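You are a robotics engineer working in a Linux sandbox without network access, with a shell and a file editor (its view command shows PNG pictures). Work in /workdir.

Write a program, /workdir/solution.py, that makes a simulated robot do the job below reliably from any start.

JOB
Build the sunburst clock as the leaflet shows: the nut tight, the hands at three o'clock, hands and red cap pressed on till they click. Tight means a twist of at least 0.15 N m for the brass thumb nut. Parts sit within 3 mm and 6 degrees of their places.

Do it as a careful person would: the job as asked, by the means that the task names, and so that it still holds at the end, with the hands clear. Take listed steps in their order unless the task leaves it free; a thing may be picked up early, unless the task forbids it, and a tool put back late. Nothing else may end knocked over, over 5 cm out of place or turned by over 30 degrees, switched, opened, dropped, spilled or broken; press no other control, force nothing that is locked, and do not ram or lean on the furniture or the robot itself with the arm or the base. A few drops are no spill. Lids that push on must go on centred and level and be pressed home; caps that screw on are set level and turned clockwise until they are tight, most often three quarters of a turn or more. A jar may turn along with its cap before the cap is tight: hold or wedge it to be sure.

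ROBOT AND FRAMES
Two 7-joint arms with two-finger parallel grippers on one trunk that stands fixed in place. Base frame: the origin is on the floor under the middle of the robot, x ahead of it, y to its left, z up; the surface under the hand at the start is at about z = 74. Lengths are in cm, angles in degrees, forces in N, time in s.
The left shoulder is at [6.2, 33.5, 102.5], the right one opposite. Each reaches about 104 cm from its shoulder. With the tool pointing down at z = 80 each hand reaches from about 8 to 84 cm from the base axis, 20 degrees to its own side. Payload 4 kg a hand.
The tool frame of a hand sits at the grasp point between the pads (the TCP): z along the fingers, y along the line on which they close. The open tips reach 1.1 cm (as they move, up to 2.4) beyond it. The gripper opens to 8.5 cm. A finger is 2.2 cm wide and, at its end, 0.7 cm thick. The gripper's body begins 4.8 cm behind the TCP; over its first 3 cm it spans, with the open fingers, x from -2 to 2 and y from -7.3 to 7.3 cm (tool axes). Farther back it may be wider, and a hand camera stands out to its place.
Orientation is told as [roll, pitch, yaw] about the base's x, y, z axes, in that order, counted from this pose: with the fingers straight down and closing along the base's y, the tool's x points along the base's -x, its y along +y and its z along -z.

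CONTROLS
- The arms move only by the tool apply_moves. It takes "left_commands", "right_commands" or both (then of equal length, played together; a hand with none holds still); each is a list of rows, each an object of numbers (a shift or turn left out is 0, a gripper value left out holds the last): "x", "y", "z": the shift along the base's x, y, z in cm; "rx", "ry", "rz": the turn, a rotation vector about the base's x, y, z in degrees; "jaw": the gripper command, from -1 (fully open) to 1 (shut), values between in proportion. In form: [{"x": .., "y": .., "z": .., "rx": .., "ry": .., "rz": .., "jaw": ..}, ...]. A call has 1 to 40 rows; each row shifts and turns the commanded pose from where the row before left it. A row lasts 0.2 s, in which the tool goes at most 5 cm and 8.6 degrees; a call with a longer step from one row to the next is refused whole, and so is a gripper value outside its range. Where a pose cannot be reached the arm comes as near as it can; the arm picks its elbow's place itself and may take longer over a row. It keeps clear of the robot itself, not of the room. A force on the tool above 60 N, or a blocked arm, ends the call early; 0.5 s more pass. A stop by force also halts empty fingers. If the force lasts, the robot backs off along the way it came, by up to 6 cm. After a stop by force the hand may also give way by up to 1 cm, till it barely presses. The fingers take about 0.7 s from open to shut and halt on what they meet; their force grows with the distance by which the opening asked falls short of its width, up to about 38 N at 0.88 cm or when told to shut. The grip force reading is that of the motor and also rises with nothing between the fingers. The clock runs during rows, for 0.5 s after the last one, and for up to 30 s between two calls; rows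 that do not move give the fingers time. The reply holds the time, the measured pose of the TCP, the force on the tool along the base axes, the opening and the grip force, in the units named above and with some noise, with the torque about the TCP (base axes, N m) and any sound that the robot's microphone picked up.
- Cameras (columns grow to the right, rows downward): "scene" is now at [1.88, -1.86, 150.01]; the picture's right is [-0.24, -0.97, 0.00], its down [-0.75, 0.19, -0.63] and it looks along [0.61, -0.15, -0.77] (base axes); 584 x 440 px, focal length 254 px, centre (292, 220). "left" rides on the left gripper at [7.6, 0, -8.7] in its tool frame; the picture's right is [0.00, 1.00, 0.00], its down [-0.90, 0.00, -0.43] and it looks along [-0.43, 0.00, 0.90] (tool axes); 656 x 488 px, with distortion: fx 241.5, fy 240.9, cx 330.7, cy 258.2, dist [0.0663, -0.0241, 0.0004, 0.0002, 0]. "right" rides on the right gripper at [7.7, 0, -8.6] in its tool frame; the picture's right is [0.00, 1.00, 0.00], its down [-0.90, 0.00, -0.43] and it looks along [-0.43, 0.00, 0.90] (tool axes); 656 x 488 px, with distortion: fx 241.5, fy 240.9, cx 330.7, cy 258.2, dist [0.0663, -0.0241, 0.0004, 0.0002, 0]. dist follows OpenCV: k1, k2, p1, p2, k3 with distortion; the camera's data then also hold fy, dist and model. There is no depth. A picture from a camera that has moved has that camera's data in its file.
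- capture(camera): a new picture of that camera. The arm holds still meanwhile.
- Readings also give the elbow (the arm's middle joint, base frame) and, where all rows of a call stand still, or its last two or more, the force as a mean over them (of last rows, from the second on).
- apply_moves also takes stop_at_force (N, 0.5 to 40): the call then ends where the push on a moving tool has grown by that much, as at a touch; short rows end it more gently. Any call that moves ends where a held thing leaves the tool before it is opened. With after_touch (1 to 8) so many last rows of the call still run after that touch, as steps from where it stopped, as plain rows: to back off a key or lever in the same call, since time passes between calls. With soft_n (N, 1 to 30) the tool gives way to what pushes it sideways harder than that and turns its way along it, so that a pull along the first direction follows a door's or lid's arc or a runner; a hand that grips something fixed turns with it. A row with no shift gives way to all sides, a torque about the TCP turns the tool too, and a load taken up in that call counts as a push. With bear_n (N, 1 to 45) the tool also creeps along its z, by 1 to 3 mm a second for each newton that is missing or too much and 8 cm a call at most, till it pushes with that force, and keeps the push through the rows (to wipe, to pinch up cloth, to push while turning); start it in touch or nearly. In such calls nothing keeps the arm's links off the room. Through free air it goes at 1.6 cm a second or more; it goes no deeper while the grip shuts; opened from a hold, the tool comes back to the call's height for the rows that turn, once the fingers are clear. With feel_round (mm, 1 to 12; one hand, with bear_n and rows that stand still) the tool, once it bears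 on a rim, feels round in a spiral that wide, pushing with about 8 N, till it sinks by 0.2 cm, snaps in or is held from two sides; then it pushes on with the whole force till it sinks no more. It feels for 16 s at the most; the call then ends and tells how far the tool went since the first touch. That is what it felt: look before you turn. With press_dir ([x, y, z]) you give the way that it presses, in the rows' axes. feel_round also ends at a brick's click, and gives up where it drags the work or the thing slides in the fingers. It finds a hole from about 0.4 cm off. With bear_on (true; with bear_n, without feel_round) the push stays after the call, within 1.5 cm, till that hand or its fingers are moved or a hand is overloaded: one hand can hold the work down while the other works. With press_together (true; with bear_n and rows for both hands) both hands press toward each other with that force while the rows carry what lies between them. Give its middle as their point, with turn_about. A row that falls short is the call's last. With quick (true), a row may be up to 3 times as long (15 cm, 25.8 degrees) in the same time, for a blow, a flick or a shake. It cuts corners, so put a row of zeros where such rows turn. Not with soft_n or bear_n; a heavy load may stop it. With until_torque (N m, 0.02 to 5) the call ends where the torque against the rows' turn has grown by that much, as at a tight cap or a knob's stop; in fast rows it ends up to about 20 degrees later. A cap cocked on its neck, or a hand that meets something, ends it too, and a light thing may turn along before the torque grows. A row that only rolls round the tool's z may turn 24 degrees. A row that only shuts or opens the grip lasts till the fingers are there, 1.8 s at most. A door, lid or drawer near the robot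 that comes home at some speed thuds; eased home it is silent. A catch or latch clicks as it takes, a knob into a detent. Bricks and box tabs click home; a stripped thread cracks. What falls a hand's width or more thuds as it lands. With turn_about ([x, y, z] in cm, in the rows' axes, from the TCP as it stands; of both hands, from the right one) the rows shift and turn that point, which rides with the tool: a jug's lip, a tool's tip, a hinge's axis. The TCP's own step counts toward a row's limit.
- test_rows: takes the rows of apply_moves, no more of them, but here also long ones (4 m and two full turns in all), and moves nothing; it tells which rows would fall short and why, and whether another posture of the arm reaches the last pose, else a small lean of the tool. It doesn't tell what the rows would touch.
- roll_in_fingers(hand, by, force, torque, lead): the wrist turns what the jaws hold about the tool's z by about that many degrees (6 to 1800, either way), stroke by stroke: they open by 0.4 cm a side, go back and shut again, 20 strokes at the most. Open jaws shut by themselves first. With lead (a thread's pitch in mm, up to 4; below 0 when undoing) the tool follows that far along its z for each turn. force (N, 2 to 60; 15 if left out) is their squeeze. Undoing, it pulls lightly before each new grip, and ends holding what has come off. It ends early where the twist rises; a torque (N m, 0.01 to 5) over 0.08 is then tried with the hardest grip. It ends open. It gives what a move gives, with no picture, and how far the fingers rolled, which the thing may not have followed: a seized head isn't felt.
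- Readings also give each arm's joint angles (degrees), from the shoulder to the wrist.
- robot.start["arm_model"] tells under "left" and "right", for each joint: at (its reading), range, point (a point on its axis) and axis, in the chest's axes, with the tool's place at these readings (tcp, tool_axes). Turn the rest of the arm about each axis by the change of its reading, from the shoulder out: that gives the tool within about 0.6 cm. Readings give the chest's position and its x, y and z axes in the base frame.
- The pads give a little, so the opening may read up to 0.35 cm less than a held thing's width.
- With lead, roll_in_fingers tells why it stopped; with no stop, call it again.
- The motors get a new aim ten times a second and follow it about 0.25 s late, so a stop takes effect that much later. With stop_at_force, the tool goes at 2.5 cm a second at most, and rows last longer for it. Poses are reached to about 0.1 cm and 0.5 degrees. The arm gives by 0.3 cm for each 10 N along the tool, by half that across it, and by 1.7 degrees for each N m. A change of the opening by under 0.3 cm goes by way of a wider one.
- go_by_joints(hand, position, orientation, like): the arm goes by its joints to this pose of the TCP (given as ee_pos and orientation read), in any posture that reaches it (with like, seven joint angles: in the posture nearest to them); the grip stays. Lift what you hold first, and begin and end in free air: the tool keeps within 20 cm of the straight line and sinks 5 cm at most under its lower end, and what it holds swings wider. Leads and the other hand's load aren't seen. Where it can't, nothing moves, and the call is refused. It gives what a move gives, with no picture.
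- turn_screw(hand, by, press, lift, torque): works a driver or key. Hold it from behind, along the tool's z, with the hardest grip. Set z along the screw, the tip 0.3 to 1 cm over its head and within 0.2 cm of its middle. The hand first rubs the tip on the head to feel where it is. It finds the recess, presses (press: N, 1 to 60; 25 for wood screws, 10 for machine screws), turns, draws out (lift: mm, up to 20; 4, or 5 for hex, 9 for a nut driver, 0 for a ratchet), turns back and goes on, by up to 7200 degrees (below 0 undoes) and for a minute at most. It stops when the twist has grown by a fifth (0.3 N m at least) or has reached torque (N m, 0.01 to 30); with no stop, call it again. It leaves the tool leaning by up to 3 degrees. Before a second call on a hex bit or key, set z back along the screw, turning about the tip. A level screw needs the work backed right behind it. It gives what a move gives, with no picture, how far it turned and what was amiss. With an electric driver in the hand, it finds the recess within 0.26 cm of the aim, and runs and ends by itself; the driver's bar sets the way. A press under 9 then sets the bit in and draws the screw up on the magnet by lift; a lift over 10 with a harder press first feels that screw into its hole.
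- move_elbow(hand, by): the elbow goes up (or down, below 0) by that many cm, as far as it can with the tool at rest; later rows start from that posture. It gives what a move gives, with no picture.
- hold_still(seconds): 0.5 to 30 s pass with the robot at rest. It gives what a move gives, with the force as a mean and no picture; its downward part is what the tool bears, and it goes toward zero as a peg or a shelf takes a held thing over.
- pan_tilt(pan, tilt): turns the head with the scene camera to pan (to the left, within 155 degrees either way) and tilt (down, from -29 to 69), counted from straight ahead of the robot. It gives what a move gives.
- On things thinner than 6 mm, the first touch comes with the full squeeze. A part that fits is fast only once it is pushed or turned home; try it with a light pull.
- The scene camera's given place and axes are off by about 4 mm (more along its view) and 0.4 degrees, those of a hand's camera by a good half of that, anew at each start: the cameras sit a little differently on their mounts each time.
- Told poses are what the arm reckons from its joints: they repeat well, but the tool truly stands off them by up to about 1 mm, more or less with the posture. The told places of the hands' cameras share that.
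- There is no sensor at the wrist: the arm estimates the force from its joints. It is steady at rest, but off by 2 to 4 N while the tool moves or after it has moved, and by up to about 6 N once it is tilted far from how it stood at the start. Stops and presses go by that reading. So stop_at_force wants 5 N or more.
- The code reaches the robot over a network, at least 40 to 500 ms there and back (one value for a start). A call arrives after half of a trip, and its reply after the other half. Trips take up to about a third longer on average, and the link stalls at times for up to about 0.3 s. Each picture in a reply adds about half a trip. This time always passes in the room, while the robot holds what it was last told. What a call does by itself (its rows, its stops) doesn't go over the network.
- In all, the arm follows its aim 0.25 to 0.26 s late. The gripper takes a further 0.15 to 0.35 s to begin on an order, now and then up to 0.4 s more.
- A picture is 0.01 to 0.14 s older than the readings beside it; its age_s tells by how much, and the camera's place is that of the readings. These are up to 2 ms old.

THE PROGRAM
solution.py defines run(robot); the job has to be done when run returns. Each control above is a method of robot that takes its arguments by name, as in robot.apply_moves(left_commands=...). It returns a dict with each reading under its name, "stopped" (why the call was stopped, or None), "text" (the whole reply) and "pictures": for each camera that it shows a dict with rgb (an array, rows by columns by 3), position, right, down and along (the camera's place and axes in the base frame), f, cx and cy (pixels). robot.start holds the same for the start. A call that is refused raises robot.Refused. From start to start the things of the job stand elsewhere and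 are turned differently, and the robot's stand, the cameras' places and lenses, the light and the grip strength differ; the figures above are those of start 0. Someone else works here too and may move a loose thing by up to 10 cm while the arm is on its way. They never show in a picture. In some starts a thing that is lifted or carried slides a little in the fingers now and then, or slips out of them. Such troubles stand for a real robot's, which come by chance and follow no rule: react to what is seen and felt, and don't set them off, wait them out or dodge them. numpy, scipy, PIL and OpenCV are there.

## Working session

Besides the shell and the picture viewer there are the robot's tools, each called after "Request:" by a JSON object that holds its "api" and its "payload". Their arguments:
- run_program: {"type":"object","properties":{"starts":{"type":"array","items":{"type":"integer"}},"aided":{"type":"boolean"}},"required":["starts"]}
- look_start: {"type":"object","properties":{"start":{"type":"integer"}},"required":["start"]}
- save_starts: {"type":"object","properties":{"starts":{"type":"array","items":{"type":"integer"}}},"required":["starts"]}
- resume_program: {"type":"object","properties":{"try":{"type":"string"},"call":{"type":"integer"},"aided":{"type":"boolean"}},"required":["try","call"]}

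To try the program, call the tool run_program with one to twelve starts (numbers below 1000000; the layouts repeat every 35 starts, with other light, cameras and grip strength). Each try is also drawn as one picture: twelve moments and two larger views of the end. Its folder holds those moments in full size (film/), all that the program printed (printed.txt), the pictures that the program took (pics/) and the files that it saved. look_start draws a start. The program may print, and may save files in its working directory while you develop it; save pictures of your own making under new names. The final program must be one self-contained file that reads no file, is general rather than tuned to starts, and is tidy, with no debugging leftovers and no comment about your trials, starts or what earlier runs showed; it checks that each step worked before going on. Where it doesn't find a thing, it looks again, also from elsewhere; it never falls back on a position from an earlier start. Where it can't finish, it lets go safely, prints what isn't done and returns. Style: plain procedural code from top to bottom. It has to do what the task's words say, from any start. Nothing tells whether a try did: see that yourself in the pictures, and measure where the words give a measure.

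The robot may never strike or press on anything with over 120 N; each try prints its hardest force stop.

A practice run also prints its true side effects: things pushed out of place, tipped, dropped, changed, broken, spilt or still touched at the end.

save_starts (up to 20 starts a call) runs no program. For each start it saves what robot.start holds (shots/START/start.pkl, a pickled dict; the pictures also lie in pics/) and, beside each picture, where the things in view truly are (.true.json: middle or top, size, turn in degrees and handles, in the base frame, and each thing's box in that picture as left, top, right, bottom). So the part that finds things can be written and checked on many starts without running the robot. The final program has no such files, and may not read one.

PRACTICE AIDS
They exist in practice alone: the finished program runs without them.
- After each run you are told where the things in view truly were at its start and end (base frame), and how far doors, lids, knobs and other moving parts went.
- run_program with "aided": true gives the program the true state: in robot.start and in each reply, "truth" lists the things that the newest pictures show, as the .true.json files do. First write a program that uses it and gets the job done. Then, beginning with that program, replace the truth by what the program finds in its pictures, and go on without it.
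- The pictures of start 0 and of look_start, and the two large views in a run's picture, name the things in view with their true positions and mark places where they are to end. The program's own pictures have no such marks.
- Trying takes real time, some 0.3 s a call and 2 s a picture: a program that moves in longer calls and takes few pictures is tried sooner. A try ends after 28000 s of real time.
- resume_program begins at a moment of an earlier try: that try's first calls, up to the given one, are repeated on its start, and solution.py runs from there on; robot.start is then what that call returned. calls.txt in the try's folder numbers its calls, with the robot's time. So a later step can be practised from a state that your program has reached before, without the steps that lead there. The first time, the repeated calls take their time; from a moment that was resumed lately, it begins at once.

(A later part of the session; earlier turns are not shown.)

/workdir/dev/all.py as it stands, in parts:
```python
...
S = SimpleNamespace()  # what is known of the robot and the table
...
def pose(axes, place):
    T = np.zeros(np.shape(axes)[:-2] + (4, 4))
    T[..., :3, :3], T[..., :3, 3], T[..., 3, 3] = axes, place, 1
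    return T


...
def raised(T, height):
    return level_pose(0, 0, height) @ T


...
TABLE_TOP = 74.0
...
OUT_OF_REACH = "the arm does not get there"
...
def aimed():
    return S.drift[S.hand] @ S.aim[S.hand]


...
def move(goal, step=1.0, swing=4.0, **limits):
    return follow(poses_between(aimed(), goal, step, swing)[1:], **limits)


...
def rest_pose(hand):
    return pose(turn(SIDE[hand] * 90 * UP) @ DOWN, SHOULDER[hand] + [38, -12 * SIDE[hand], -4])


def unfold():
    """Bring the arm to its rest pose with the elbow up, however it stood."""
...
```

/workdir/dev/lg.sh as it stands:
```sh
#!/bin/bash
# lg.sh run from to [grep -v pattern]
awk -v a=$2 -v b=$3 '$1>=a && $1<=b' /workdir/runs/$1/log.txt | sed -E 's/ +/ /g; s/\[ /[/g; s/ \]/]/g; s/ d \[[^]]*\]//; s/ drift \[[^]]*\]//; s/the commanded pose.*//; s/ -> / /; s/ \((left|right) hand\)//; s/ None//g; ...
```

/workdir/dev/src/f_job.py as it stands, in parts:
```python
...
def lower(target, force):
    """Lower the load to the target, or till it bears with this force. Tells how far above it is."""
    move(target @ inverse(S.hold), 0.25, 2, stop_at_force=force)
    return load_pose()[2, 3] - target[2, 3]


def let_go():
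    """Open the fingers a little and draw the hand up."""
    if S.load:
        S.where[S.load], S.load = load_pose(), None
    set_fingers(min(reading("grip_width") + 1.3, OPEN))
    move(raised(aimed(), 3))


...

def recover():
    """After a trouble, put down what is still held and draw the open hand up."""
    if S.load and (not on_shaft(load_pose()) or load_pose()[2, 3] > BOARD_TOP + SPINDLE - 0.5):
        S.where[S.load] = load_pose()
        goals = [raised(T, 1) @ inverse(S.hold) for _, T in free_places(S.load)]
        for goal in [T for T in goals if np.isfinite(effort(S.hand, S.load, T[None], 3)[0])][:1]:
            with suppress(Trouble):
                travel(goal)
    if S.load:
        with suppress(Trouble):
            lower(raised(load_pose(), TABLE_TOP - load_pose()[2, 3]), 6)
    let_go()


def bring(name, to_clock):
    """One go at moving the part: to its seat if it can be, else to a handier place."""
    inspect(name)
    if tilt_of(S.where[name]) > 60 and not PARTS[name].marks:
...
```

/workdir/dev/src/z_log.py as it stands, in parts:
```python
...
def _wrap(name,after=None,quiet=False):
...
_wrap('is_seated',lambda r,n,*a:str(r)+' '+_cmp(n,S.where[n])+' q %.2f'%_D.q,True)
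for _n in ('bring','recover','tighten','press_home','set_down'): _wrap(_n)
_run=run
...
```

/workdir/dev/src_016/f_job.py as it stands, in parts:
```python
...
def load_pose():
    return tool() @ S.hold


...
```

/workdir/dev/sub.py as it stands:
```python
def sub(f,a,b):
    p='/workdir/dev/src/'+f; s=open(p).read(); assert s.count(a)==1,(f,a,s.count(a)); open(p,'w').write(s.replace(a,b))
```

```bash
cd /workdir/dev && python3 - <<'E'
from sub import sub
sub('f_job.py','''def recover():
    """After a trouble, put down what is still held and draw the open hand up."""
''','''def recover(trouble):
    """Put down what is still held and draw the open hand up; straighten out an arm that got stuck."""
''')
sub('f_job.py','''            lower(raised(load_pose(), TABLE_TOP - load_pose()[2, 3]), 6)
    let_go()
''','''            lower(raised(load_pose(), TABLE_TOP - load_pose()[2, 3]), 6)
    let_go()
    if str(trouble) == OUT_OF_REACH:
        move(raised(aimed(), 8), 3)
        move(pose(aimed()[:3, :3], rest_pose(S.hand)[:3, 3]), 3)
        unfold()
''')
sub('f_job.py','            recover()\n','            recover(trouble)\n')
sub('z_log.py',"for _n in ('bring',","_wrap('inspect',None,True); _wrap('go_to_see',None,True)\nfor _n in ('bring',")
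E
./mkresume.sh 029_start145 76 'for n,spin in (("ring",0),("nut",30),("cap",10),("ring",75),("nut",60),("cap",80),("cap",55)):
    S.troubles=1; tipped_=False
    for k in range(5):
      try:
        inspect(n)
        if tilt_of(S.where[n])>60:
            hand,grasp,goal=plan_righting(n); use(hand); take_hold(n,grasp); check_load(); set_down(goal)
        elif tipped_: break
        else:
            hand,grasp,goal=plan(n,False); use(hand); take_hold(n,grasp); check_load()
            place=free_places(n)[0][1]; place=level_pose(*place[:3,3],180+posture(S.hand,aimed())[1]+spin-45)
            if n!="cap":
                set_down(place); inspect(n); T=level_pose(*S.where[n][:3,3],yaw_of(place)); S.where[n]=T
                take_hold(n,pose(turn([0,-20,0])@DOWN,0.4*UP-turn([0,-20,0])@DOWN@[0.5,0,tip_length(PARTS[n].width)]))
            a=pose(place[:3,:3]@turn([0,62,0])@DOWN,place[:3,3]+2.7*UP)
            travel(a); let_go(); tipped_=True; _p("TROUBLE tipped")
      except Trouble as e: recover(e)'
```

```text
(no output)
```

Request:
{"api": "resume_program", "payload": {"try": "029_start145", "call": 76, "aided": true}}

```text
start 145: the program ran to its end; ended at 1422 s after 546 calls; force stops 0; side effects: none; picture: runs/035_start145/film.png
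truly, at the start (base frame, cm): gold sunburst middle [62.9, 68.2, 75.7], turned -71.0 degrees; marble clock face middle [75.1, 1.0, 75.7], turned 0.0 degrees; purple spacer ring middle [55.1, 3.4, 75.2], turned 65.0 degrees; brass thumb nut middle [65.0, -1.7, 75.2], turned -166.0 degrees; short hour hand middle [50.8, 25.7, 75.2], turned 89.0 degrees; long minute hand middle [49.6, 16.7, 75.2], turned 1.0 degrees; red shaft cap middle [60.5, 9.1, 75.4], turned -14.0 degrees; blue project board middle [65.5, 40.0, 75.0], turned -90.0 degrees; clock movement middle [67.5, 40.0, 78.3], turned -90.0 degrees
truly, at the end (base frame, cm): gold sunburst middle [67.5, 39.9, 77.3], turned -90.0 degrees; marble clock face middle [67.4, 39.9, 77.8], turned -90.0 degrees; purple spacer ring middle [59.3, 4.2, 75.2], turned 95.0 degrees; brass thumb nut middle [65.5, 8.0, 75.2], turned 133.0 degrees; short hour hand middle [50.8, 25.7, 75.2], turned 89.0 degrees; long minute hand middle [49.6, 16.7, 75.2], turned 1.0 degrees; red shaft cap middle [60.8, 9.8, 75.6], turned 77.0 degrees; blue project board middle [65.5, 40.0, 75.0], turned -90.0 degrees
done ['sunburst'] t 1422 cpu 87 calls 546
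34 237 TROUBLE tipped
58 286 TROUBLE the purple ring is not to be found
117 419 TROUBLE the arm does not get there
149 494 TROUBLE the arm does not get there
181 570 TROUBLE the arm does not get there
```

```bash
cd /workdir && dev/lg.sh $(ls runs | tail -1) 0 999 | grep -v "plan left\|plan right\|set_down\|check_load\|lower\|take_hold" | sed 's/ err \[[^]]*\]//' | cut -c1-110
```

```text
 8 174 measure [55.09 3.46 75.2] y-90.0 t0.0 | true [55.1, 3.4, 75.2] 65.0 0 q 0.83
 26 217 measure [55.5 4. 75.2] y-90.0 t0.0 | true [55.5, 4.0, 75.2] -103.0 0 q 0.83
 34 237 TROUBLE tipped
 46 261 measure [55.63 2.29 76.35] y-82.5 t90.0 | true [55.6, 2.2, 76.4] -173.0 90 q 0.45
 52 274 measure [55.63 2.28 76.47] y97.9 t90.0 | true [55.6, 2.2, 76.4] -173.0 90 q 0.27
 58 286 TROUBLE the purple ring is not to be found
 58 286 recover
 72 311 measure [55.62 2.27 76.4] y-82.4 t90.0 | true [55.6, 2.2, 76.4] -173.0 90 q 0.46
 72 311 plan_righting left roll 50 to [36. -10.]
 89 351 measure [55.35 3.86 75.2] y-90.0 t0.0 | true [55.4, 3.8, 75.2] -179.0 0 q 0.83
 95 364 measure [65. -1.65 75.25] y-90.0 t0.0 | true [65.0, -1.7, 75.2] -166.0 0 q 0.62
113 410 measure [65.51 8.06 75.25] y-90.0 t0.0 | true [65.5, 8.0, 75.2] 58.0 0 q 0.66
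117 419 TROUBLE the arm does not get there
117 419 recover
122 435 unfold [-17.5 16.3 1. 99. -0.2 64.8 -71.4]
128 450 measure [65.52 8.07 75.25] y-90.0 t0.0 | true [65.5, 8.0, 75.2] 58.0 0 q 0.66
145 485 measure [65.49 8.03 75.25] y-90.0 t0.0 | true [65.5, 8.0, 75.2] -71.0 0 q 0.66
149 494 TROUBLE the arm does not get there
149 494 recover
154 510 unfold [-17.4 16.4 1.1 98.9 -0.3 65. -71.2]
160 525 measure [65.49 8.03 75.25] y-90.0 t0.0 | true [65.5, 8.0, 75.2] -71.0 0 q 0.66
177 561 measure [65.54 8.03 75.25] y-90.0 t0.0 | true [65.5, 8.0, 75.2] 160.0 0 q 0.64
181 570 TROUBLE the arm does not get there
181 570 recover
186 586 unfold [-18.6 16.1 -0.6 99.2 0.4 64.5 -71.8]
192 601 measure [65.54 8.03 75.25] y-90.0 t0.0 | true [65.5, 8.0, 75.2] 160.0 0 q 0.64
209 636 measure [65.49 8.06 75.25] y-90.0 t0.0 | true [65.5, 8.0, 75.2] 33.0 0 q 0.67
213 645 TROUBLE the arm does not get there
213 645 recover
218 661 unfold [-18. 16.1 0.3 99.2 -0.1 64.6 -71.5]
224 676 measure [65.49 8.07 75.25] y-90.0 t0.0 | true [65.5, 8.0, 75.2] 33.0 0 q 0.65
241 712 measure [65.5 8.03 75.25] y-90.0 t0.0 | true [65.5, 8.0, 75.2] -96.0 0 q 0.65
245 722 TROUBLE the arm does not get there
245 722 recover
250 738 unfold [-19.1 16.3 -0.9 99. 0.3 64.7 -72.1]
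256 751 measure [60.51 9.14 75.4] y-90.0 t0.0 | true [60.5, 9.1, 75.4] -14.0 0 q 0.70
266 776 TROUBLE tipped
272 788 measure [60.35 8.78 75.55] y-57.5 t90.0 | true [60.3, 8.8, 75.6] -149.0 90 q 0.80
272 788 plan_righting left roll 33 to [32. -6.]
289 826 measure [59.44 7.92 75.4] y-90.0 t0.0 | true [59.4, 7.9, 75.4] 137.0 0 q 0.70
295 838 measure [55.35 3.86 75.2] y-90.0 t0.0 | true [55.4, 3.8, 75.2] -179.0 0 q 0.83
313 885 measure [55.52 4.09 75.2] y-90.0 t0.0 | true [55.5, 4.0, 75.2] 89.0 0 q 0.83
321 905 TROUBLE tipped
327 918 measure [59.34 4.26 75.2] y-90.0 t0.0 | true [59.3, 4.2, 75.2] 95.0 0 q 0.86
333 931 measure [65.49 8.04 75.25] y-90.0 t0.0 | true [65.5, 8.0, 75.2] -96.0 0 q 0.66
350 967 measure [65.48 8.02 75.25] y-90.0 t0.0 | true [65.5, 8.0, 75.2] 166.0 0 q 0.65
354 975 TROUBLE the arm does not get there
354 975 recover
359 990 unfold [-18.5 16.3 -0.5 99. 0.4 64.8 -71.9]
365 1004 measure [65.46 8.03 75.25] y-90.0 t0.0 | true [65.5, 8.0, 75.2] 166.0 0 q 0.67
382 1040 measure [65.47 8.03 75.25] y-90.0 t0.0 | true [65.5, 8.0, 75.2] 67.0 0 q 0.64
386 1049 TROUBLE the arm does not get there
386 1049 recover
391 1064 unfold [-18.2 16.3 0. 99. 0.1 64.8 -71.8]
397 1078 measure [65.47 8.03 75.25] y-90.0 t0.0 | true [65.5, 8.0, 75.2] 67.0 0 q 0.65
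414 1114 measure [65.49 8.08 75.25] y-90.0 t0.0 | true [65.5, 8.0, 75.2] -30.0 0 q 0.67
418 1123 TROUBLE the arm does not get there
418 1123 recover
423 1138 unfold [-18.7 16.3 -0.6 99. 0.3 64.7 -71.9]
429 1153 measure [65.5 8.08 75.25] y-90.0 t0.0 | true [65.5, 8.0, 75.2] -30.0 0 q 0.65
446 1188 measure [65.52 8.07 75.25] y-90.0 t0.0 | true [65.5, 8.0, 75.2] -129.0 0 q 0.66
450 1197 TROUBLE the arm does not get there
450 1197 recover
455 1212 unfold [-18.9 16.4 -0.9 98.8 0.4 65. -72.2]
461 1227 measure [65.52 8.08 75.25] y-90.0 t0.0 | true [65.5, 8.0, 75.2] -129.0 0 q 0.66
478 1262 measure [65.5 8.04 75.25] y-90.0 t0.0 | true [65.5, 8.0, 75.2] 133.0 0 q 0.66
482 1271 TROUBLE the arm does not get there
482 1271 recover
487 1286 unfold [-17.8 16.1 0.5 99.3 0. 64.5 -71.8]
493 1299 measure [59.44 7.92 75.4] y-90.0 t0.0 | true [59.4, 7.9, 75.4] 137.0 0 q 0.68
502 1322 TROUBLE tipped
508 1336 measure [60.98 10.4 75.55] y6.6 t90.0 | true [60.9, 10.4, 75.6] -80.0 90 q 0.88
508 1336 plan_righting left roll 330 to [30. -6.]
525 1374 measure [59.51 10.38 75.4] y-90.0 t0.0 | true [59.5, 10.4, 75.4] -97.0 0 q 0.67
531 1385 measure [59.5 10.39 75.4] y-90.0 t0.0 | true [59.5, 10.4, 75.4] -97.0 0 q 0.70
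540 1409 TROUBLE tipped
546 1422 measure [60.93 9.77 75.4] y-90.0 t0.0 | true [60.8, 9.8, 75.6] 77.0 90 q 0.56
```

```bash
cd /workdir; ls dev dev/src; cat dev/mk.sh; wc -l dev/src/*.py; ls runs | tail -8
```

```text
dev:
T.pkl
a.png
all.py
avg.pkl
avg.py
b.png
base.py
base2.py
cache.py
cam.py
cams.pkl
chk.py
col.py
collect.py
data.py
drop.py
final_028.py
giveup.py
lg.sh
lib.py
mk.sh
mkresume.sh
mont.py
scenes0.png
scenes1.png
scenes2.png
slips.py
src
src_016
src_028
sub.py
sun.pkl
t1.py
t10.py
t11.py
t12.py
t13.py
t14.py
t15.py
t16.py
t17.py
t18.py
t19.py
t2.py
t20.py
t21.py
t22.py
t23.py
t24.py
t25.py
t26.py
t27.py
t28.py
t3.py
t4.py
t5.pkl
t5.py
t6.py
t7.py
t8.py
t9.py
tab.py
tab.txt

dev/src:
a_head.py
b_see.py
c_arm.py
d_look.py
e_plan.py
f_job.py
z_log.py
#!/bin/bash
cd /workdir/dev
if [ "$1" = final ]; then cat src/[a-y]_*.py > ../solution.py; else cat src/[a-z]_*.py > ../solution.py; fi
python3 -m py_compile ../solution.py && wc -l ../solution.py; rm -rf ../__pycache__
  193 dev/src/a_head.py
  451 dev/src/b_see.py
  168 dev/src/c_arm.py
  151 dev/src/d_look.py
  110 dev/src/e_plan.py
  266 dev/src/f_job.py
   84 dev/src/z_log.py
 1423 total
031_start33
031_start34
031_start70
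031_start84
032_start70
033_start145
034_start145
035_start145
```

```bash
cd /workdir; cat dev/src/a_head.py dev/src/b_see.py
```

```text
"""Build the sunburst clock in the leaflet's order.

Lengths are in cm, angles in degrees. A pose is a 4x4 matrix in the robot's base frame.
The frame of a part sits under its hole, with z up and y towards twelve o'clock.
The grid printed on the project board serves to locate the hand cameras exactly.
"""
from contextlib import suppress
from itertools import product
from types import SimpleNamespace

import cv2
import numpy as np
from scipy import ndimage
from scipy.optimize import least_squares
from scipy.spatial.transform import Rotation

S = SimpleNamespace()  # what is known of the robot and the table


class Trouble(Exception):
    """A step did not work out."""


# ---------------------------------------------------------------- poses

UP = np.array([0.0, 0.0, 1.0])
DOWN = np.diag([-1.0, 1.0, -1.0])  # the tool's axes with the fingers straight down


def wrap(angle, middle=0.0):
    return (angle - middle + 180) % 360 - 180 + middle


def unit(v):
    return v / np.maximum(np.linalg.norm(v, axis=-1, keepdims=True), 1e-9)


def ramp(value, low, high):
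    return np.clip((value - low) / (high - low), 0, 1)


def turn(vector):
    return Rotation.from_rotvec(vector, degrees=True).as_matrix()


def turn_of(axes):
    return Rotation.from_matrix(axes).as_rotvec(degrees=True)


def pose(axes, place):
    T = np.zeros(np.shape(axes)[:-2] + (4, 4))
    T[..., :3, :3], T[..., :3, 3], T[..., 3, 3] = axes, place, 1
    return T


def level_pose(x, y, z, yaw=0.0):
    return pose(turn([0, 0, yaw]), [x, y, z])


def raised(T, height):
    return level_pose(0, 0, height) @ T


def nudged(T, step, pivot):
    """T turned by step[3:] about the pivot, then shifted by step[:3]."""
    R = turn(step[3:])
    return pose(R, pivot - R @ pivot + step[:3]) @ T


def inverse(T):
    return np.linalg.inv(T)


def apply(T, points):
    return np.asarray(points, float) @ T[:3, :3].T + T[:3, 3]


def yaw_of(T):
    return np.degrees(np.arctan2(T[..., 1, 0] - T[..., 0, 1], T[..., 0, 0] + T[..., 1, 1]))


def tilt_of(T):
    return np.degrees(np.arccos(np.clip(T[2, 2], -1, 1)))


def apart(A, B):
    """Level distance between two poses."""
    return np.linalg.norm(A[:2, 3] - B[:2, 3])


# ---------------------------------------------------------------- the kit

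TABLE_TOP = 74.0
BOARD_TOP = 74.8
BOARD_HALF = np.array([42.0, 16.5])
BOARD_HUE = np.array([0.73, 1.0, 1.21])  # red, green and blue of the board in white light
GRID = np.array([0.9973, 0.9945])  # the lines lie two such units apart
CRADLE = level_pose(0, 2, 0)  # in the frame of the board, whose y points to the leaflet
SPINDLE = 6.95  # height of the shaft's tip over the board
PIN = 2.1  # the locating pin stands this far from the shaft, towards twelve
PITCH = 0.125  # of the thread
THREAD = 0.75  # the nut meets the thread this far above its seat
QUARTERS = np.array([[0, 1], [1, 0], [0, -1], [-1, 0]])


def circle(radius, z, x=0.0, y=0.0):
    a = np.radians(np.arange(0, 360, 10))
    return np.c_[x + radius * np.cos(a), y + radius * np.sin(a), np.full(len(a), z)]


def drum(radius, bottom, top, x=0.0, y=0.0):
    return np.r_[circle(radius, bottom, x, y), circle(radius, top, x, y)]


def rays():
    """The sunburst's outline, and bumps that cover its twelve rays."""
    t = np.linspace(0, 1, 7)
    rim, bumps = [], []
    for i in range(12):
        R = turn([0, 0, 30 * i])
        along, half = 6.24 + t * (3.54 if i % 3 else 4.93), 1.44 * (1 - t ** 2.2)
        rim.append(np.c_[np.r_[along, along[-2:0:-1]], np.r_[-half, half[-2:0:-1]], np.full(12, 0.5)] @ R.T)
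        bumps += [(*along[k] * R[:2, 0], max(half[k], 0.1), 0.5) for k in (3, 5, 6)]
    return np.vstack(rim), bumps


def kit_part(title, colour, radius, height, seat, hole, **more):
    """A round part; the other parts add to this.

    shapes: (kind, colour, points) that outline it; marks: (colour, weight, points) that tell
    how it is turned; bumps: (x, y, radius, top) of what stands in the fingers' way;
    handles: where the fingers take it, and width: how wide it is there.
    """
    part = SimpleNamespace(title=title, colour=colour, radius=radius, height=height, seat=seat,
                           shapes=[("solid", colour, drum(radius, 0, height)),
                                   ("flat", colour, circle(radius, height))], marks=[],
                           bumps=[(0, 0, radius, height)], handles=[(0, 0, 0)], width=2 * radius,
                           span=radius, plate=False, pointer=None, clicks=False)
    vars(part).update(more)
    if hole:
        part.shapes.append(("hole", colour, circle(hole, height)))
    return part


def kit_plate(title, colour, radius, seat, rim, bumps, stud_ring, stud_radius, stud_colours):
    studs = stud_ring * QUARTERS
    span = np.linalg.norm(rim[:, :2], axis=1).max()
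    shapes = [("flat", colour, rim), ("hole", colour, circle(0.27, 0.5, 0, PIN))]
    shapes += [("solid", c, drum(0.945 * stud_radius, 0.5, 1.38, *s)) for c, s in zip(stud_colours, studs)]
    marks = [(c, 0.25, circle(0.3, 1.2, *s)[::9]) for c, s in zip(stud_colours, studs)]
    return kit_part(title, colour, radius, 0.5, seat, 0.44, shapes=shapes, marks=marks, span=span,
                    bumps=bumps + [(0, 0, radius, 0.5)] + [(*s, stud_radius, 1.7) for s in studs],
                    handles=[(*s, 0.5) for s in studs], width=2 * stud_radius, plate=True)


def kit_hand(title, seat, hole, pointer, blade):
    """blade: pairs of distance from the hole and half width."""
    R = turn([0, 0, pointer])
    along, half = np.array(blade).T
    rim = np.c_[np.r_[along, along[::-1]], np.r_[-half, half[::-1]], np.full(2 * len(along), 0.12)]
    spine = np.c_[np.linspace(1.3, along[-1] - 0.7, 8), np.zeros(8), np.full(8, 0.12)]
    around = np.r_[spine + [0, 1.1, 0], spine - [0, 1.1, 0]]
    return kit_part(title, "dark", 0.8, 0.8, seat, hole, span=along[-1], pointer=pointer, clicks=True,
                    shapes=[("solid", "dark", drum(0.8, 0, 0.8)), ("open", "dark", rim @ R.T)],
                    marks=[("dark", 1, spine @ R.T), ("dark", -1, around @ R.T)],
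                    bumps=[(0, 0, 0.8, 0.8)] + [(*p[:2], 0.7, 0.15) for p in spine[1::2] @ R.T])


def kit_movement():
    corners = 2.8 * np.array([[1, 1], [-1, 1], [-1, -1], [1, -1]])
    case = np.r_[np.c_[corners, np.full(4, 1.2)], np.c_[corners, np.full(4, 1.6)]]
    shapes = [("solid", "dark", case), ("solid", "brass", drum(0.385, 1.7, 4.5)),
              ("solid", "brass", drum(0.17, 5.5, 6.7))]
    return kit_part("movement", "dark", 2.8, 1.6, 0, 0, shapes=shapes, span=5.5, marks=[("dark", 1, 0.85 * case)],
                    bumps=[(0, 0, 5.3, 1.6), (0, PIN, 0.25, 3.0), (0, 0, 0.4, SPINDLE)])


PARTS = {
    "movement": kit_movement(),
    "sunburst": kit_plate("gold sunburst", "brass", 7.5, 1.6, *rays(), 7.95, 0.8, ["purple"] * 4),
    "face": kit_plate("clock face", "white", 6.4, 2.1, circle(6.4, 0.5), [], 5.4, 0.64,
                      ["red", "gold", "gold", "gold"]),
    "ring": kit_part("purple ring", "purple", 1.6, 0.8, 2.6, 0.44),
    "nut": kit_part("thumb nut", "brass", 1.19, 0.9, 3.4, 0.4,
                    shapes=[("solid", "brass", np.r_[drum(1.19, 0.15, 0.75), drum(1.04, 0, 0.9)])]),
    "hour": kit_hand("hour hand", 4.55, 0.3, 0, [(0.9, 0.26), (1.65, 0.26), (2.27, 0.66), (3.62, 0.03)]),
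    "minute": kit_hand("minute hand", 5.45, 0.2, 90, [(0.9, 0.23), (2.4, 0.23), (3.3, 0.43), (5.27, 0.03)]),
    "cap": kit_part("red cap", "red", 0.75, 1.2, 6.33, 0, clicks=True,
                    shapes=[("solid", "red", np.r_[drum(0.75, 0.1, 0.97), circle(0.44, 1.2)])]),
}
ORDER = ["sunburst", "face", "ring", "nut", "hour", "minute", "cap"]


# ---------------------------------------------------------------- pictures

def make_view(picture):
    u, _, v = np.linalg.svd(np.array([picture["right"], picture["down"], picture["along"]], float))
    return SimpleNamespace(camera=pose((u @ v).T, picture["position"]), tool=None, width=None,
                           focal=np.array([picture["f"], picture.get("fy", picture["f"])]),
                           centre=np.array([picture["cx"], picture["cy"]]),
                           dist=np.array(picture.get("dist", np.zeros(5)), float),
                           rgb=cv2.GaussianBlur(np.asarray(picture["rgb"], np.float32), (0, 0), 0.6))


def project(view, points):
    q = (points - view.camera[:3, 3]) @ view.camera[:3, :3]
    x, y = (np.clip(q[..., i] / np.maximum(q[..., 2], 1e-3), -1.8, 1.8) for i in (0, 1))
    k, r2 = view.dist, x * x + y * y
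    gain = 1 + r2 * (k[0] + r2 * (k[1] + r2 * k[4]))
    u = x * gain + 2 * k[2] * x * y + k[3] * (r2 + 2 * x * x)
    v = y * gain + 2 * k[3] * x * y + k[2] * (r2 + 2 * y * y)
    return np.where((r2 < 3)[..., None], np.stack([u, v], -1) * view.focal + view.centre, -1e3)


def sample(image, pixels):
    grid = pixels.reshape(len(pixels), -1, 2).astype(np.float32)
    values = cv2.remap(image, grid[..., 0], grid[..., 1], cv2.INTER_LINEAR)
    return values.reshape(pixels.shape[:-1] + image.shape[2:])


def tip_length(width):
    """How far the finger tips reach beyond the grasp point."""
    return np.interp(width, [2.1, 2.9, 4.25, 6.4, 8.5], [2.4, 2.34, 2.2, 1.77, 1.08])


def in_sight(view, points):
    """Which points are in the picture and not behind the gripper."""
    pixels = project(view, points)
    seen = ((pixels > 6) & (pixels < np.array(view.rgb.shape[1::-1]) - 7)).all(-1)
    if view.tool is not None:
        to_tool = inverse(view.tool)
        eye, q = apply(to_tool, view.camera[:3, 3]), apply(to_tool, points)
        for x in (1.2, 0.4, -0.4, -1.2):
            share = (eye[0] - x) / np.maximum(eye[0] - q[..., 0], 1e-6)
            y = np.abs(eye[1] + share * (q[..., 1] - eye[1])) - view.width / 2
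            back = tip_length(view.width) - eye[2] - share * (q[..., 2] - eye[2])
            finger = (back > -0.15) & (y > -0.12 - 0.3 * np.maximum(back - 3.5, 0)) & (y < 1.1 + 1.2 * back)
            seen &= (share >= 1) | ~(finger | (back > tip_length(view.width) + 3.2))
    return seen


def board_raster(step, half, z=0.0):
    x, y = np.meshgrid(np.arange(-half[0], half[0] + 0.01, step), np.arange(-half[1], half[1] + 0.01, step))
    return apply(S.board, np.stack([x, y, np.full_like(x, z)], -1))


def sort_colours(view):
    """Balance the picture on the board's blue and rate each pixel for the colours of the kit."""
    spots = board_raster(1.0, BOARD_HALF - 1)
    colours = sample(view.rgb, project(view, spots))[in_sight(view, spots)]
    colours = colours[colours[:, 1] > 1.08 * colours[:, 0] + 3]
    light = np.median(colours[:, 1]) if len(colours) > 20 else 150.0
    colours = colours[colours.max(1) < 245]
    gain = BOARD_HUE / np.median(colours / colours[:, 1:2], 0) if len(colours) > 20 else np.ones(3)
    burnt = ramp(view.rgb.max(2), 243, 254)
    balanced = view.rgb * (1 + (1 - burnt[..., None]) * (gain - 1))
    hue, sat, value = cv2.split(cv2.cvtColor(balanced.astype(np.float32), cv2.COLOR_RGB2HSV))
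    sat = sat * value / (value + 6)

    def near(middle, half):
        return ramp(np.abs(wrap(hue - middle)), half + 6, half - 6)

    vivid = ramp(sat * (1 + 1.2 * burnt), 0.14, 0.26)
    warm = near(45, 22)
    gold = warm * ramp(sat, 0.48, 0.62)
    white = (1 - vivid) * ramp(value / light, 0.5, 0.95)
    glare = (1 - vivid) * ramp(value / min(1.6 * light, 250), 0.8, 1)
    tones = {"blue": near(200, 35) * vivid, "gold": gold, "white": white,
             "wood": warm * vivid - gold * vivid,
             "brass": np.minimum(0.55 * warm * vivid + 0.45 * gold + glare, 1),
             "purple": near(283, 32) * ramp(sat, 0.15, 0.3),
             "red": near(355, 18) * ramp(sat, 0.2, 0.4),
             "dark": np.maximum((1 - vivid) * ramp(value / light, 1.7, 0.5), ramp(value / light, 0.3, 0.15))}
    view.tones = {colour: tone.astype(np.float32) for colour, tone in tones.items()}


# ---------------------------------------------------------------- fitting poses to pictures

def peak_of(curve, score):
    """For each row, the best index by score, and the curve's peak there to a fraction of a step."""
    rows, i = np.arange(len(curve)), score[:, 1:-1].argmax(1) + 1
    before, at, after = curve[rows, i - 1], curve[rows, i], curve[rows, i + 1]
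    return i, np.clip(0.5 * (before - after) / np.minimum(before - 2 * at + after, -1e-9), -1, 1)


def fit_pose(find_marks, T, pivot, spread, reaches):
    """Move T so that its marks fall on what the pictures show; spread tells how far it may be off.

    find_marks(T, reach) lists (view, points, normals in the picture, gaps in pixels, weights).
    """
    total, prior = np.zeros(6), np.asarray(spread, float) ** -2
    for reach in reaches:
        rows, gaps, weights = [np.zeros((0, 6))], [[]], [[]]
        for view, points, normals, gap, weight in find_marks(nudged(T, total, pivot), reach):
            pixels = project(view, points)
            slope = np.stack([((project(view, points + 0.01 * e) - pixels) * normals).sum(1) * 100
                              for e in np.eye(3)], 1)
            rows.append(np.c_[slope, np.radians(np.cross(points - pivot - total[:3], slope))])
            gaps.append(gap)
            weights.append(weight)
        J, gaps, weights = np.vstack(rows), np.concatenate(gaps), np.concatenate(weights)
        step = np.zeros(6)
        for scale in reach * np.array([1, 0.6, 0.4, 0.3, 0.3]):
            weighted = J.T * (2 * weights / (1 + ((J @ step - gaps) / scale) ** 2))
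            step = np.linalg.solve(weighted @ J + np.diag(prior), weighted @ gaps - prior * total)
        total += step
    return nudged(T, total, pivot)


def grid_marks(view, board, reach):
    """Where the board's grid lines are seen, up to reach / 10 cm from where they are expected."""
    lines = [(x, y, 1, 0) for x in range(-40, 41, 2) for y in range(-14, 15, 2)]
    lines = np.array(lines + [(x, y, 0, 1) for x in range(-39, 40, 2) for y in range(-15, 16, 2)], float)
    points = apply(board, np.c_[lines[:, :2] * GRID, np.zeros(len(lines))])
    across = lines[:, 2:] @ board[:3, :2].T
    along = np.cross(board[:3, 2], across)
    pixels = project(view, points)
    normals = unit(project(view, points + 0.1 * along) - pixels)[:, ::-1] * [1, -1]
    zoom = ((project(view, points + 0.1 * across) - pixels) * normals).sum(1) * 10
    use = in_sight(view, points) & (np.abs(zoom) > 5)
    if not use.any():
        return []
    points, across, along, normals, zoom = (a[use] for a in (points, across, along, normals, zoom))
    offsets = np.linspace(-0.92, 0.92, 47)
    patch = project(view, points[:, None, None] + across[:, None, None] * offsets[:, None, None]
                    + along[:, None, None] * np.linspace(-0.7, 0.7, 7)[:, None])
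    shade = np.log(sample(view.rgb, patch)[..., :2].sum(-1) + 5).mean(2)
    ridge = ndimage.gaussian_filter1d(shade, 1.1) - ndimage.gaussian_filter1d(shade, 4.5, mode="nearest")
    on_board = ndimage.minimum_filter1d(sample(view.tones["blue"], patch).mean(2), 11) > 0.6
< truncated lines 330-352 >
...[:-1, 0] * sides[:, 1] - pixels[:-1, 1] * sides[:, 0]).sum())
    lengths = np.linalg.norm(sides, axis=1) + 1e-9
    ends = np.cumsum(lengths)
    total = ends[-2] if kind == "open" else ends[-1]
    count = int(np.clip(total / 2.5, 8, 200))
    at = (np.arange(count) + 0.5) * total / count
    i = np.searchsorted(ends, at)
    spaced = points[i + 1] + ((ends[i] - at) / lengths[i])[:, None] * (points[i] - points[i + 1])
    return spaced, unit(sides[i])[:, ::-1] * [1, -1] * outward * (-1 if kind == "hole" else 1)


def edge_marks(views, shapes, T, reach):
    """For each shape and view, the edges found within reach pixels of the outline."""
    marks = []
    offsets = np.arange(-np.ceil(reach) - 3, np.ceil(reach) + 3.5)
    for view in views:
        for kind, colour, points in shapes:
            if not in_sight(view, apply(T, points)).any():
                continue
            points, normals = outline(view, T, kind, points)
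            use = in_sight(view, points)
            if not use.any():
                continue
            points, normals = points[use], normals[use]
            patch = (project(view, points)[:, None, None] + normals[:, None, None] * offsets[:, None, None]
                     + (normals[:, ::-1] * [1, -1])[:, None, None] * np.array([[-1], [0], [1]]))
            rgb = sample(view.rgb, patch).mean(2)
            change = ndimage.gaussian_filter1d(rgb - 0.55 * rgb.mean(2, keepdims=True), 0.8, 1, 1, mode="nearest")
            edge = np.linalg.norm(change, axis=2) / (rgb.mean((1, 2))[:, None] + 25)
            tone = sample(view.tones[colour], patch).mean(2)
            if kind == "hole":
                tone = tone * rgb.sum(2) / (rgb.sum(2).max(1, keepdims=True) + 1)
            inner, outer = np.roll(tone, 2, 1), np.roll(tone, -2, 1)
            likely = np.clip(2.5 * (inner - outer), 0, 1) * 0.7 + 0.3 * ramp(inner, 0.1, 0.5)
            crest = edge == ndimage.maximum_filter1d(edge, 3)
            weight = np.tanh(edge / 0.06) * likely * crest * (np.abs(offsets) <= reach)
            i, fraction = peak_of(edge, weight * np.exp(-0.5 * (offsets / reach) ** 2))
            marks.append((view, points, normals, offsets[i] + fraction, weight[np.arange(len(i)), i]))
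    return marks


def match(name, views, T):
    """How well the part at this pose agrees with the views, from 0 to 1, in the worst of them."""
    shapes = [shape for shape in PARTS[name].shapes if shape[0] != "hole" or not on_shaft(T)]
    scores = []
    for view in views:
        marks = edge_marks([view], shapes, T, 2)
        rated = [weight * np.exp(-0.5 * (gap / 1.2) ** 2) for *_, gap, weight in marks]
        count = sum(len(r) for r in rated)
        whole = sum(len(outline(view, T, kind, points)[0]) for kind, _, points in shapes) if count else 1
        scores.append(sum(r.sum() for r in rated) / max(count, 0.45 * whole))
    return min(scores)


def refine(name, views, T, spread, reaches=(6, 4, 3, 2, 2)):
    """Fit the part's outline to the views. Returns its pose and how well it matches."""
    part = PARTS[name]
    fitted = fit_pose(lambda at, reach: edge_marks(views, part.shapes, at, reach), T,
                      apply(T, [0, 0, part.height / 2]), spread, reaches)
    if not part.marks:
        fitted = fitted @ level_pose(0, 0, 0, -yaw_of(inverse(T) @ fitted))
    return fitted, match(name, views, fitted)


def match_of(fit):
    return fit[1]


LYING = (1, 1, 0.001, 0.01, 0.01, 15)  # spreads for a part that lies flat at a known height
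SLIDING = (0.2, 0.2, 0.7, 0.01, 0.01, 15)  # for one that sits level on the shaft at some height
FREE = (1, 1, 0.7, 20, 20, 20)


def refine_turned(name, views, T, pivot, spread):
    """As refine, for a part that may have swung about this point by up to 36 degrees."""
    part = PARTS[name]
    if not part.marks:
        return refine(name, views, T, spread)
    marks = np.vstack([points for _, weight, points in part.marks if weight > 0])

    def rating(fit):
        return fit[1] * (0.3 + np.mean([in_sight(view, apply(fit[0], marks)) for view in views]))

    starts = [nudged(T, np.r_[0, 0, 0, a * T[:3, 2]], pivot) for a in range(-36, 37, 4 if part.plate else 6)]
    return max((refine(name, views, start, spread) for start in starts), key=rating)


def best_yaw(name, view, T):
    """Turn the part about its own axis so that its marks fit the picture."""
    if not PARTS[name].marks:
        return T
    yaws = np.arange(0, 360, 3)
    axes = T[:3, :3] @ turn(yaws[:, None] * [0, 0, 1])
    score = 0
    for colour, weight, points in PARTS[name].marks:
        spots = np.einsum("nij,kj->nki", axes, points) + T[:3, 3]
        tone = sample(view.tones[colour], project(view, spots)) * in_sight(view, spots)
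        score = score + weight * tone.mean(1)
    return T @ level_pose(0, 0, 0, yaws[ndimage.gaussian_filter1d(score, 1, mode="wrap").argmax()])


def quarter_turn(views, T, z, rate):
    """Turn T by quarters so that the pin's place rates best; also returns by how much it wins."""
    scores = np.zeros(4)
    for view in views:
        for i, (x, y) in enumerate(PIN * QUARTERS):
            spots = apply(T, np.stack([circle(0.1, z, x, y), circle(0.55, z, x, y)]))
            scores[i] += rate(view, project(view, spots)) * in_sight(view, spots).all() / len(views)
    return T @ level_pose(0, 0, 0, -90 * scores.argmax()), np.diff(np.sort(scores))[-1]


def hole_darkness(view, pixels):
    middle, around = sample(view.rgb[..., 0], pixels).mean(1) + 10
    return 1 - middle / around


def pin_shine(view, pixels):
    return sample(view.tones["brass"], pixels)[0].mean()


def on_shaft(T):
    return "movement" in S.where and apart(T, S.where["movement"]) < 0.6


def beyond_edge(point):
    """How far a point lies outside the board, and the level way outward from there."""
    local = apply(inverse(S.board), point)[:2]
    beyond = np.abs(local) - BOARD_HALF
    way = np.sign(local) * unit(np.maximum(beyond, 1e-3 * (beyond == beyond.max())))
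    return beyond @ np.abs(way), S.board[:3, :2] @ way


def height_at(points, margin=0.0, skip=None):
    """Top of the table and of the known things within the margin of these points."""
    x, y, _ = np.moveaxis(apply(inverse(S.board), points), -1, 0)
    over_board = (np.abs(x) < BOARD_HALF[0] + 0.1) & (np.abs(y) < BOARD_HALF[1] + 0.1)
    leaflet = (np.abs(x) < 30 + margin) * (TABLE_TOP + 2 * (y + margin - 19.5))
    top = np.maximum(np.where(over_board, BOARD_TOP, TABLE_TOP), leaflet)
    for name, T in S.where.items():
        for bump_x, bump_y, radius, height in PARTS[name].bumps if name != skip else []:
            bump = apply(T, [bump_x, bump_y, height])
            near = np.hypot(points[..., 0] - bump[0], points[..., 1] - bump[1]) < radius + margin
            top = np.maximum(top, near * (max(bump[2], T[2, 3]) + radius * np.linalg.norm(T[2, :2])))
    return top


def resting_place(name, view, point):
    """Where the part lies whose top is seen in line with this point: on the clock, board or table."""
    eye, part = view.camera[:3, 3], PARTS[name]

    def lying_at(z):
        place = eye + (point - eye) * (z + part.height - eye[2]) / (point[2] - eye[2])
        return level_pose(*place[:2], z, yaw_of(S.board))

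    levels = [(part.seat, 0.6)] if "movement" in S.where else []
    levels += [(PARTS[n].seat + 0.5, PARTS[n].span - 1) for n in ("face", "sunburst") if n in S.done and n != name]
    for height, radius in levels:
        if apart(lying_at(BOARD_TOP + height), S.where["movement"]) < radius:
            return lying_at(BOARD_TOP + height)
    return lying_at(BOARD_TOP if beyond_edge(point)[0] < part.radius / 2 else TABLE_TOP)


def tipped(name, T):
    """The part at this place, tipped over the board's edge with its rim on the table."""
    radius, tilts = PARTS[name].radius, np.radians(np.arange(1, 50, 0.2))
    beyond, outward = beyond_edge(T[:3, 3])
    tilt = tilts[np.abs(radius * np.sin(tilts) + beyond * np.tan(tilts) - BOARD_TOP + TABLE_TOP).argmin()]
    axes = turn(np.cross([0, 0, np.degrees(tilt)], outward)) @ turn([0, 0, yaw_of(T)])
    return pose(axes, [*T[:2, 3], TABLE_TOP + radius * np.sin(tilt)])


def away_from_clock(T):
    return unit((T - S.where["movement"])[:3, 3] * [1, 1, 0])


def on_rim(name, centre, yaw):
    """The part standing on its rim, with its x axis up."""
    axes = turn(yaw * UP) @ turn([0, -90, 0])
    return pose(axes, centre - axes @ [0, 0, PARTS[name].height / 2])


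def tumbled(name, view, T):
    """Other ways in which a part seen at the flat pose T may lie: propped on the clock, or on its rim."""
    part, eye = PARTS[name], view.camera[:3, 3]
    sight = apply(T, [0, 0, part.height / 2]) - eye

    def in_line(z):
        return eye + sight * (z - eye[2]) / sight[2]

    if part.plate:
        return [pose(turn(tilt * np.cross(UP, away_from_clock(T))) @ T[:3, :3],
                     in_line(BOARD_TOP + part.span * np.sin(np.radians(tilt)))) for tilt in (10, 20, 30)]
    if part.marks or apart(T, S.where["movement"]) < PARTS["sunburst"].span:
        return []
    return [on_rim(name, in_line(T[2, 3] + part.radius), yaw) for yaw in range(0, 180, 30)]


def detect(name, view):
    """Look for a part in the whole picture. Returns its rough pose and its match."""
    part, step = PARTS[name], 0.5 if PARTS[name].radius > 2 else 0.2
    spots = board_raster(step, BOARD_HALF + [9, 5], part.height)
    seen = in_sight(view, spots) & (np.linalg.norm(spots - view.camera[:3, 3], axis=-1) < 55)
    seen = seen.astype(np.float32)
    tone = sample(view.tones[part.colour], project(view, spots)) * seen
    inner = part.span - 1 if name == "sunburst" else part.radius + 0.45
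    n = int((inner + 1) / step) + 1
    radius = step * np.hypot(*np.mgrid[-n:n + 1, -n:n + 1])
    contrast = 0
    for sign, kernel in ((1, radius < part.radius), (-1, (radius > inner) & (radius < inner + 1))):
        kernel = (kernel / kernel.sum()).astype(np.float32)
        sums = [cv2.filter2D(a, -1, kernel, borderType=cv2.BORDER_CONSTANT) for a in (tone, seen)]
        contrast = contrast + sign * sums[0] / np.maximum(sums[1], 0.7 if sign > 0 else 0.2)
    peaks = np.argwhere((contrast == ndimage.maximum_filter(contrast, n)) & (contrast > 0.12))
    peaks = sorted(peaks, key=lambda p: -contrast[tuple(p)])[:3 if part.radius > 2 else 10]
    rival = {"hour": "minute", "minute": "hour"}.get(name)
    best = None, 0.0
    for peak in peaks:
        start = resting_place(name, view, spots[tuple(peak)])
        T, score = refine(name, [view], best_yaw(name, view, start), LYING)
        if S.troubles and score < 0.55:
            fits = [refine(name, [view], best_yaw(name, view, other), FREE, (12, 9, 6, 4, 3, 2, 2))
                    for other in tumbled(name, view, start)]
            T, score = max([(T, score)] + [fit for fit in fits if fit[1] > max(score + 0.15, 0.45)], key=match_of)
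        score *= in_sight(view, apply(T, circle(part.radius, part.height))).mean() ** 0.5
        if not on_shaft(T) and height_at(T[:3, 3], 0.3, name) > max(T[2, 3], BOARD_TOP) + 0.3:
            score *= 0.5
        if score > best[1]:
            if not rival or refine(rival, [view], best_yaw(rival, view, start), LYING)[1] < score:
                best = T, score
    return best


def measure(name, views, sightings):
    """The part's pose from two views in which it was sighted, however it lies, and its match."""
    part = PARTS[name]
    middle = np.array([0, 0, part.height / 2])
    eyes = [view.camera[:3, 3] for view in views]
    ways = [unit(apply(T, 1.4 * middle) - eye) for T, eye in zip(sightings, eyes)]
    across = [np.eye(3) - np.outer(way, way) for way in ways]
    centre = np.linalg.solve(sum(across), sum(a @ eye for a, eye in zip(across, eyes))) - 0.4 * middle
    fits = [refine(name, views, T, LYING) for T in sightings]
    if abs(beyond_edge(centre)[0]) < part.radius + 1:
        yaw = yaw_of(max(fits, key=match_of)[0])
        on_board, on_table = (refine(name, views, level_pose(*centre[:2], z, yaw), LYING)
                              for z in (BOARD_TOP, TABLE_TOP))
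        on_edge = level_pose(*centre, yaw), 0
        for _ in range(3):
            on_edge = refine(name, views, tipped(name, on_edge[0]), LYING)
        fits = [fit for fit, low, high in ((on_board, -99, 0.1), (on_edge, -0.4, part.radius),
                                           (on_table, part.radius - 0.12, 99))
                if low < beyond_edge(fit[0][:3, 3])[0] < high] or fits
    T, score = max(fits, key=match_of)
    if on_shaft(T) and not part.plate:
        T, score = refine(name, views, level_pose(*centre[:2], centre[2] - middle[2], yaw_of(T)), SLIDING)
    elif score < 0.5 or part.plate or tilt_of(T) > 60:
        tilts = [30 * turn(a * UP)[0] for a in range(0, 360, 60) if not part.plate]
        axes = [turn(tilt) @ turn(yaw_of(T) * UP) for tilt in [[0, 0, 0]] + tilts]
        if part.pointer is not None:
            axes.append(axes[0] @ turn(180 * turn(part.pointer * UP)[:, 0]))
        starts = [T, *sightings] + [pose(R, centre - R @ middle) for R in axes]
        free = max((refine(name, views, start, FREE) for start in starts), key=match_of)
        if free[1] > score + (0.12 if tilt_of(T) < 3 else 0):
            T, score = free
    if S.troubles and not part.marks and not on_shaft(T):
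        centre = apply(T, middle) if tilt_of(T) > 60 else np.r_[centre[:2], T[2, 3] + part.radius]
        standing = max((refine(name, views, on_rim(name, centre, yaw), LYING) for yaw in range(0, 360, 30)),
                       key=match_of)
        if standing[1] > score + 0.16 or tilt_of(T) > 60:
            T, score = standing
    if name == "sunburst":
        T, lead = quarter_turn(views, T, 0.5, hole_darkness)
        score *= lead > 0.08
    return T, score


def board_in(view):
    """The board's rough pose in a picture of the whole scene, and the share of it that shows."""
    x, y = np.meshgrid(np.arange(160), np.arange(-130, 130))
    spots = np.stack([x, y, np.full(x.shape, BOARD_TOP)], -1)
    colours = sample(view.rgb / view.rgb.mean((0, 1)), project(view, spots))
    tint = (colours[..., 2] - colours[..., 0]) / (colours[..., 2] + colours[..., 0] + 0.1)
    blue_not_wood = (ramp(tint, 0.07, 0.15) - ramp(-tint, 0.07, 0.15)).astype(np.float32)
    around = np.moveaxis(np.mgrid[-50:51, -50:51][::-1], 0, -1)
    best = None, 0.0
    for yaw in range(-180, 0):
        beyond = (np.abs(around @ turn([0, 0, yaw])[:2, :2]) - BOARD_HALF).max(-1)
        kernel = (1.5 * ramp(beyond, 0.5, -0.5) - 0.5 * (beyond < 3)).astype(np.float32)
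        scores = cv2.filter2D(blue_not_wood, -1, kernel, borderType=cv2.BORDER_CONSTANT) / (4 * BOARD_HALF.prod())
        if scores.max() > best[1]:
            best = level_pose(*spots.reshape(-1, 3)[scores.argmax()], yaw), scores.max()
    if best[0] is not None and best[0][:2, 1] @ best[0][:2, 3] < 0:
        return best[0] @ level_pose(0, 0, 0, 180), best[1]
    return best
```

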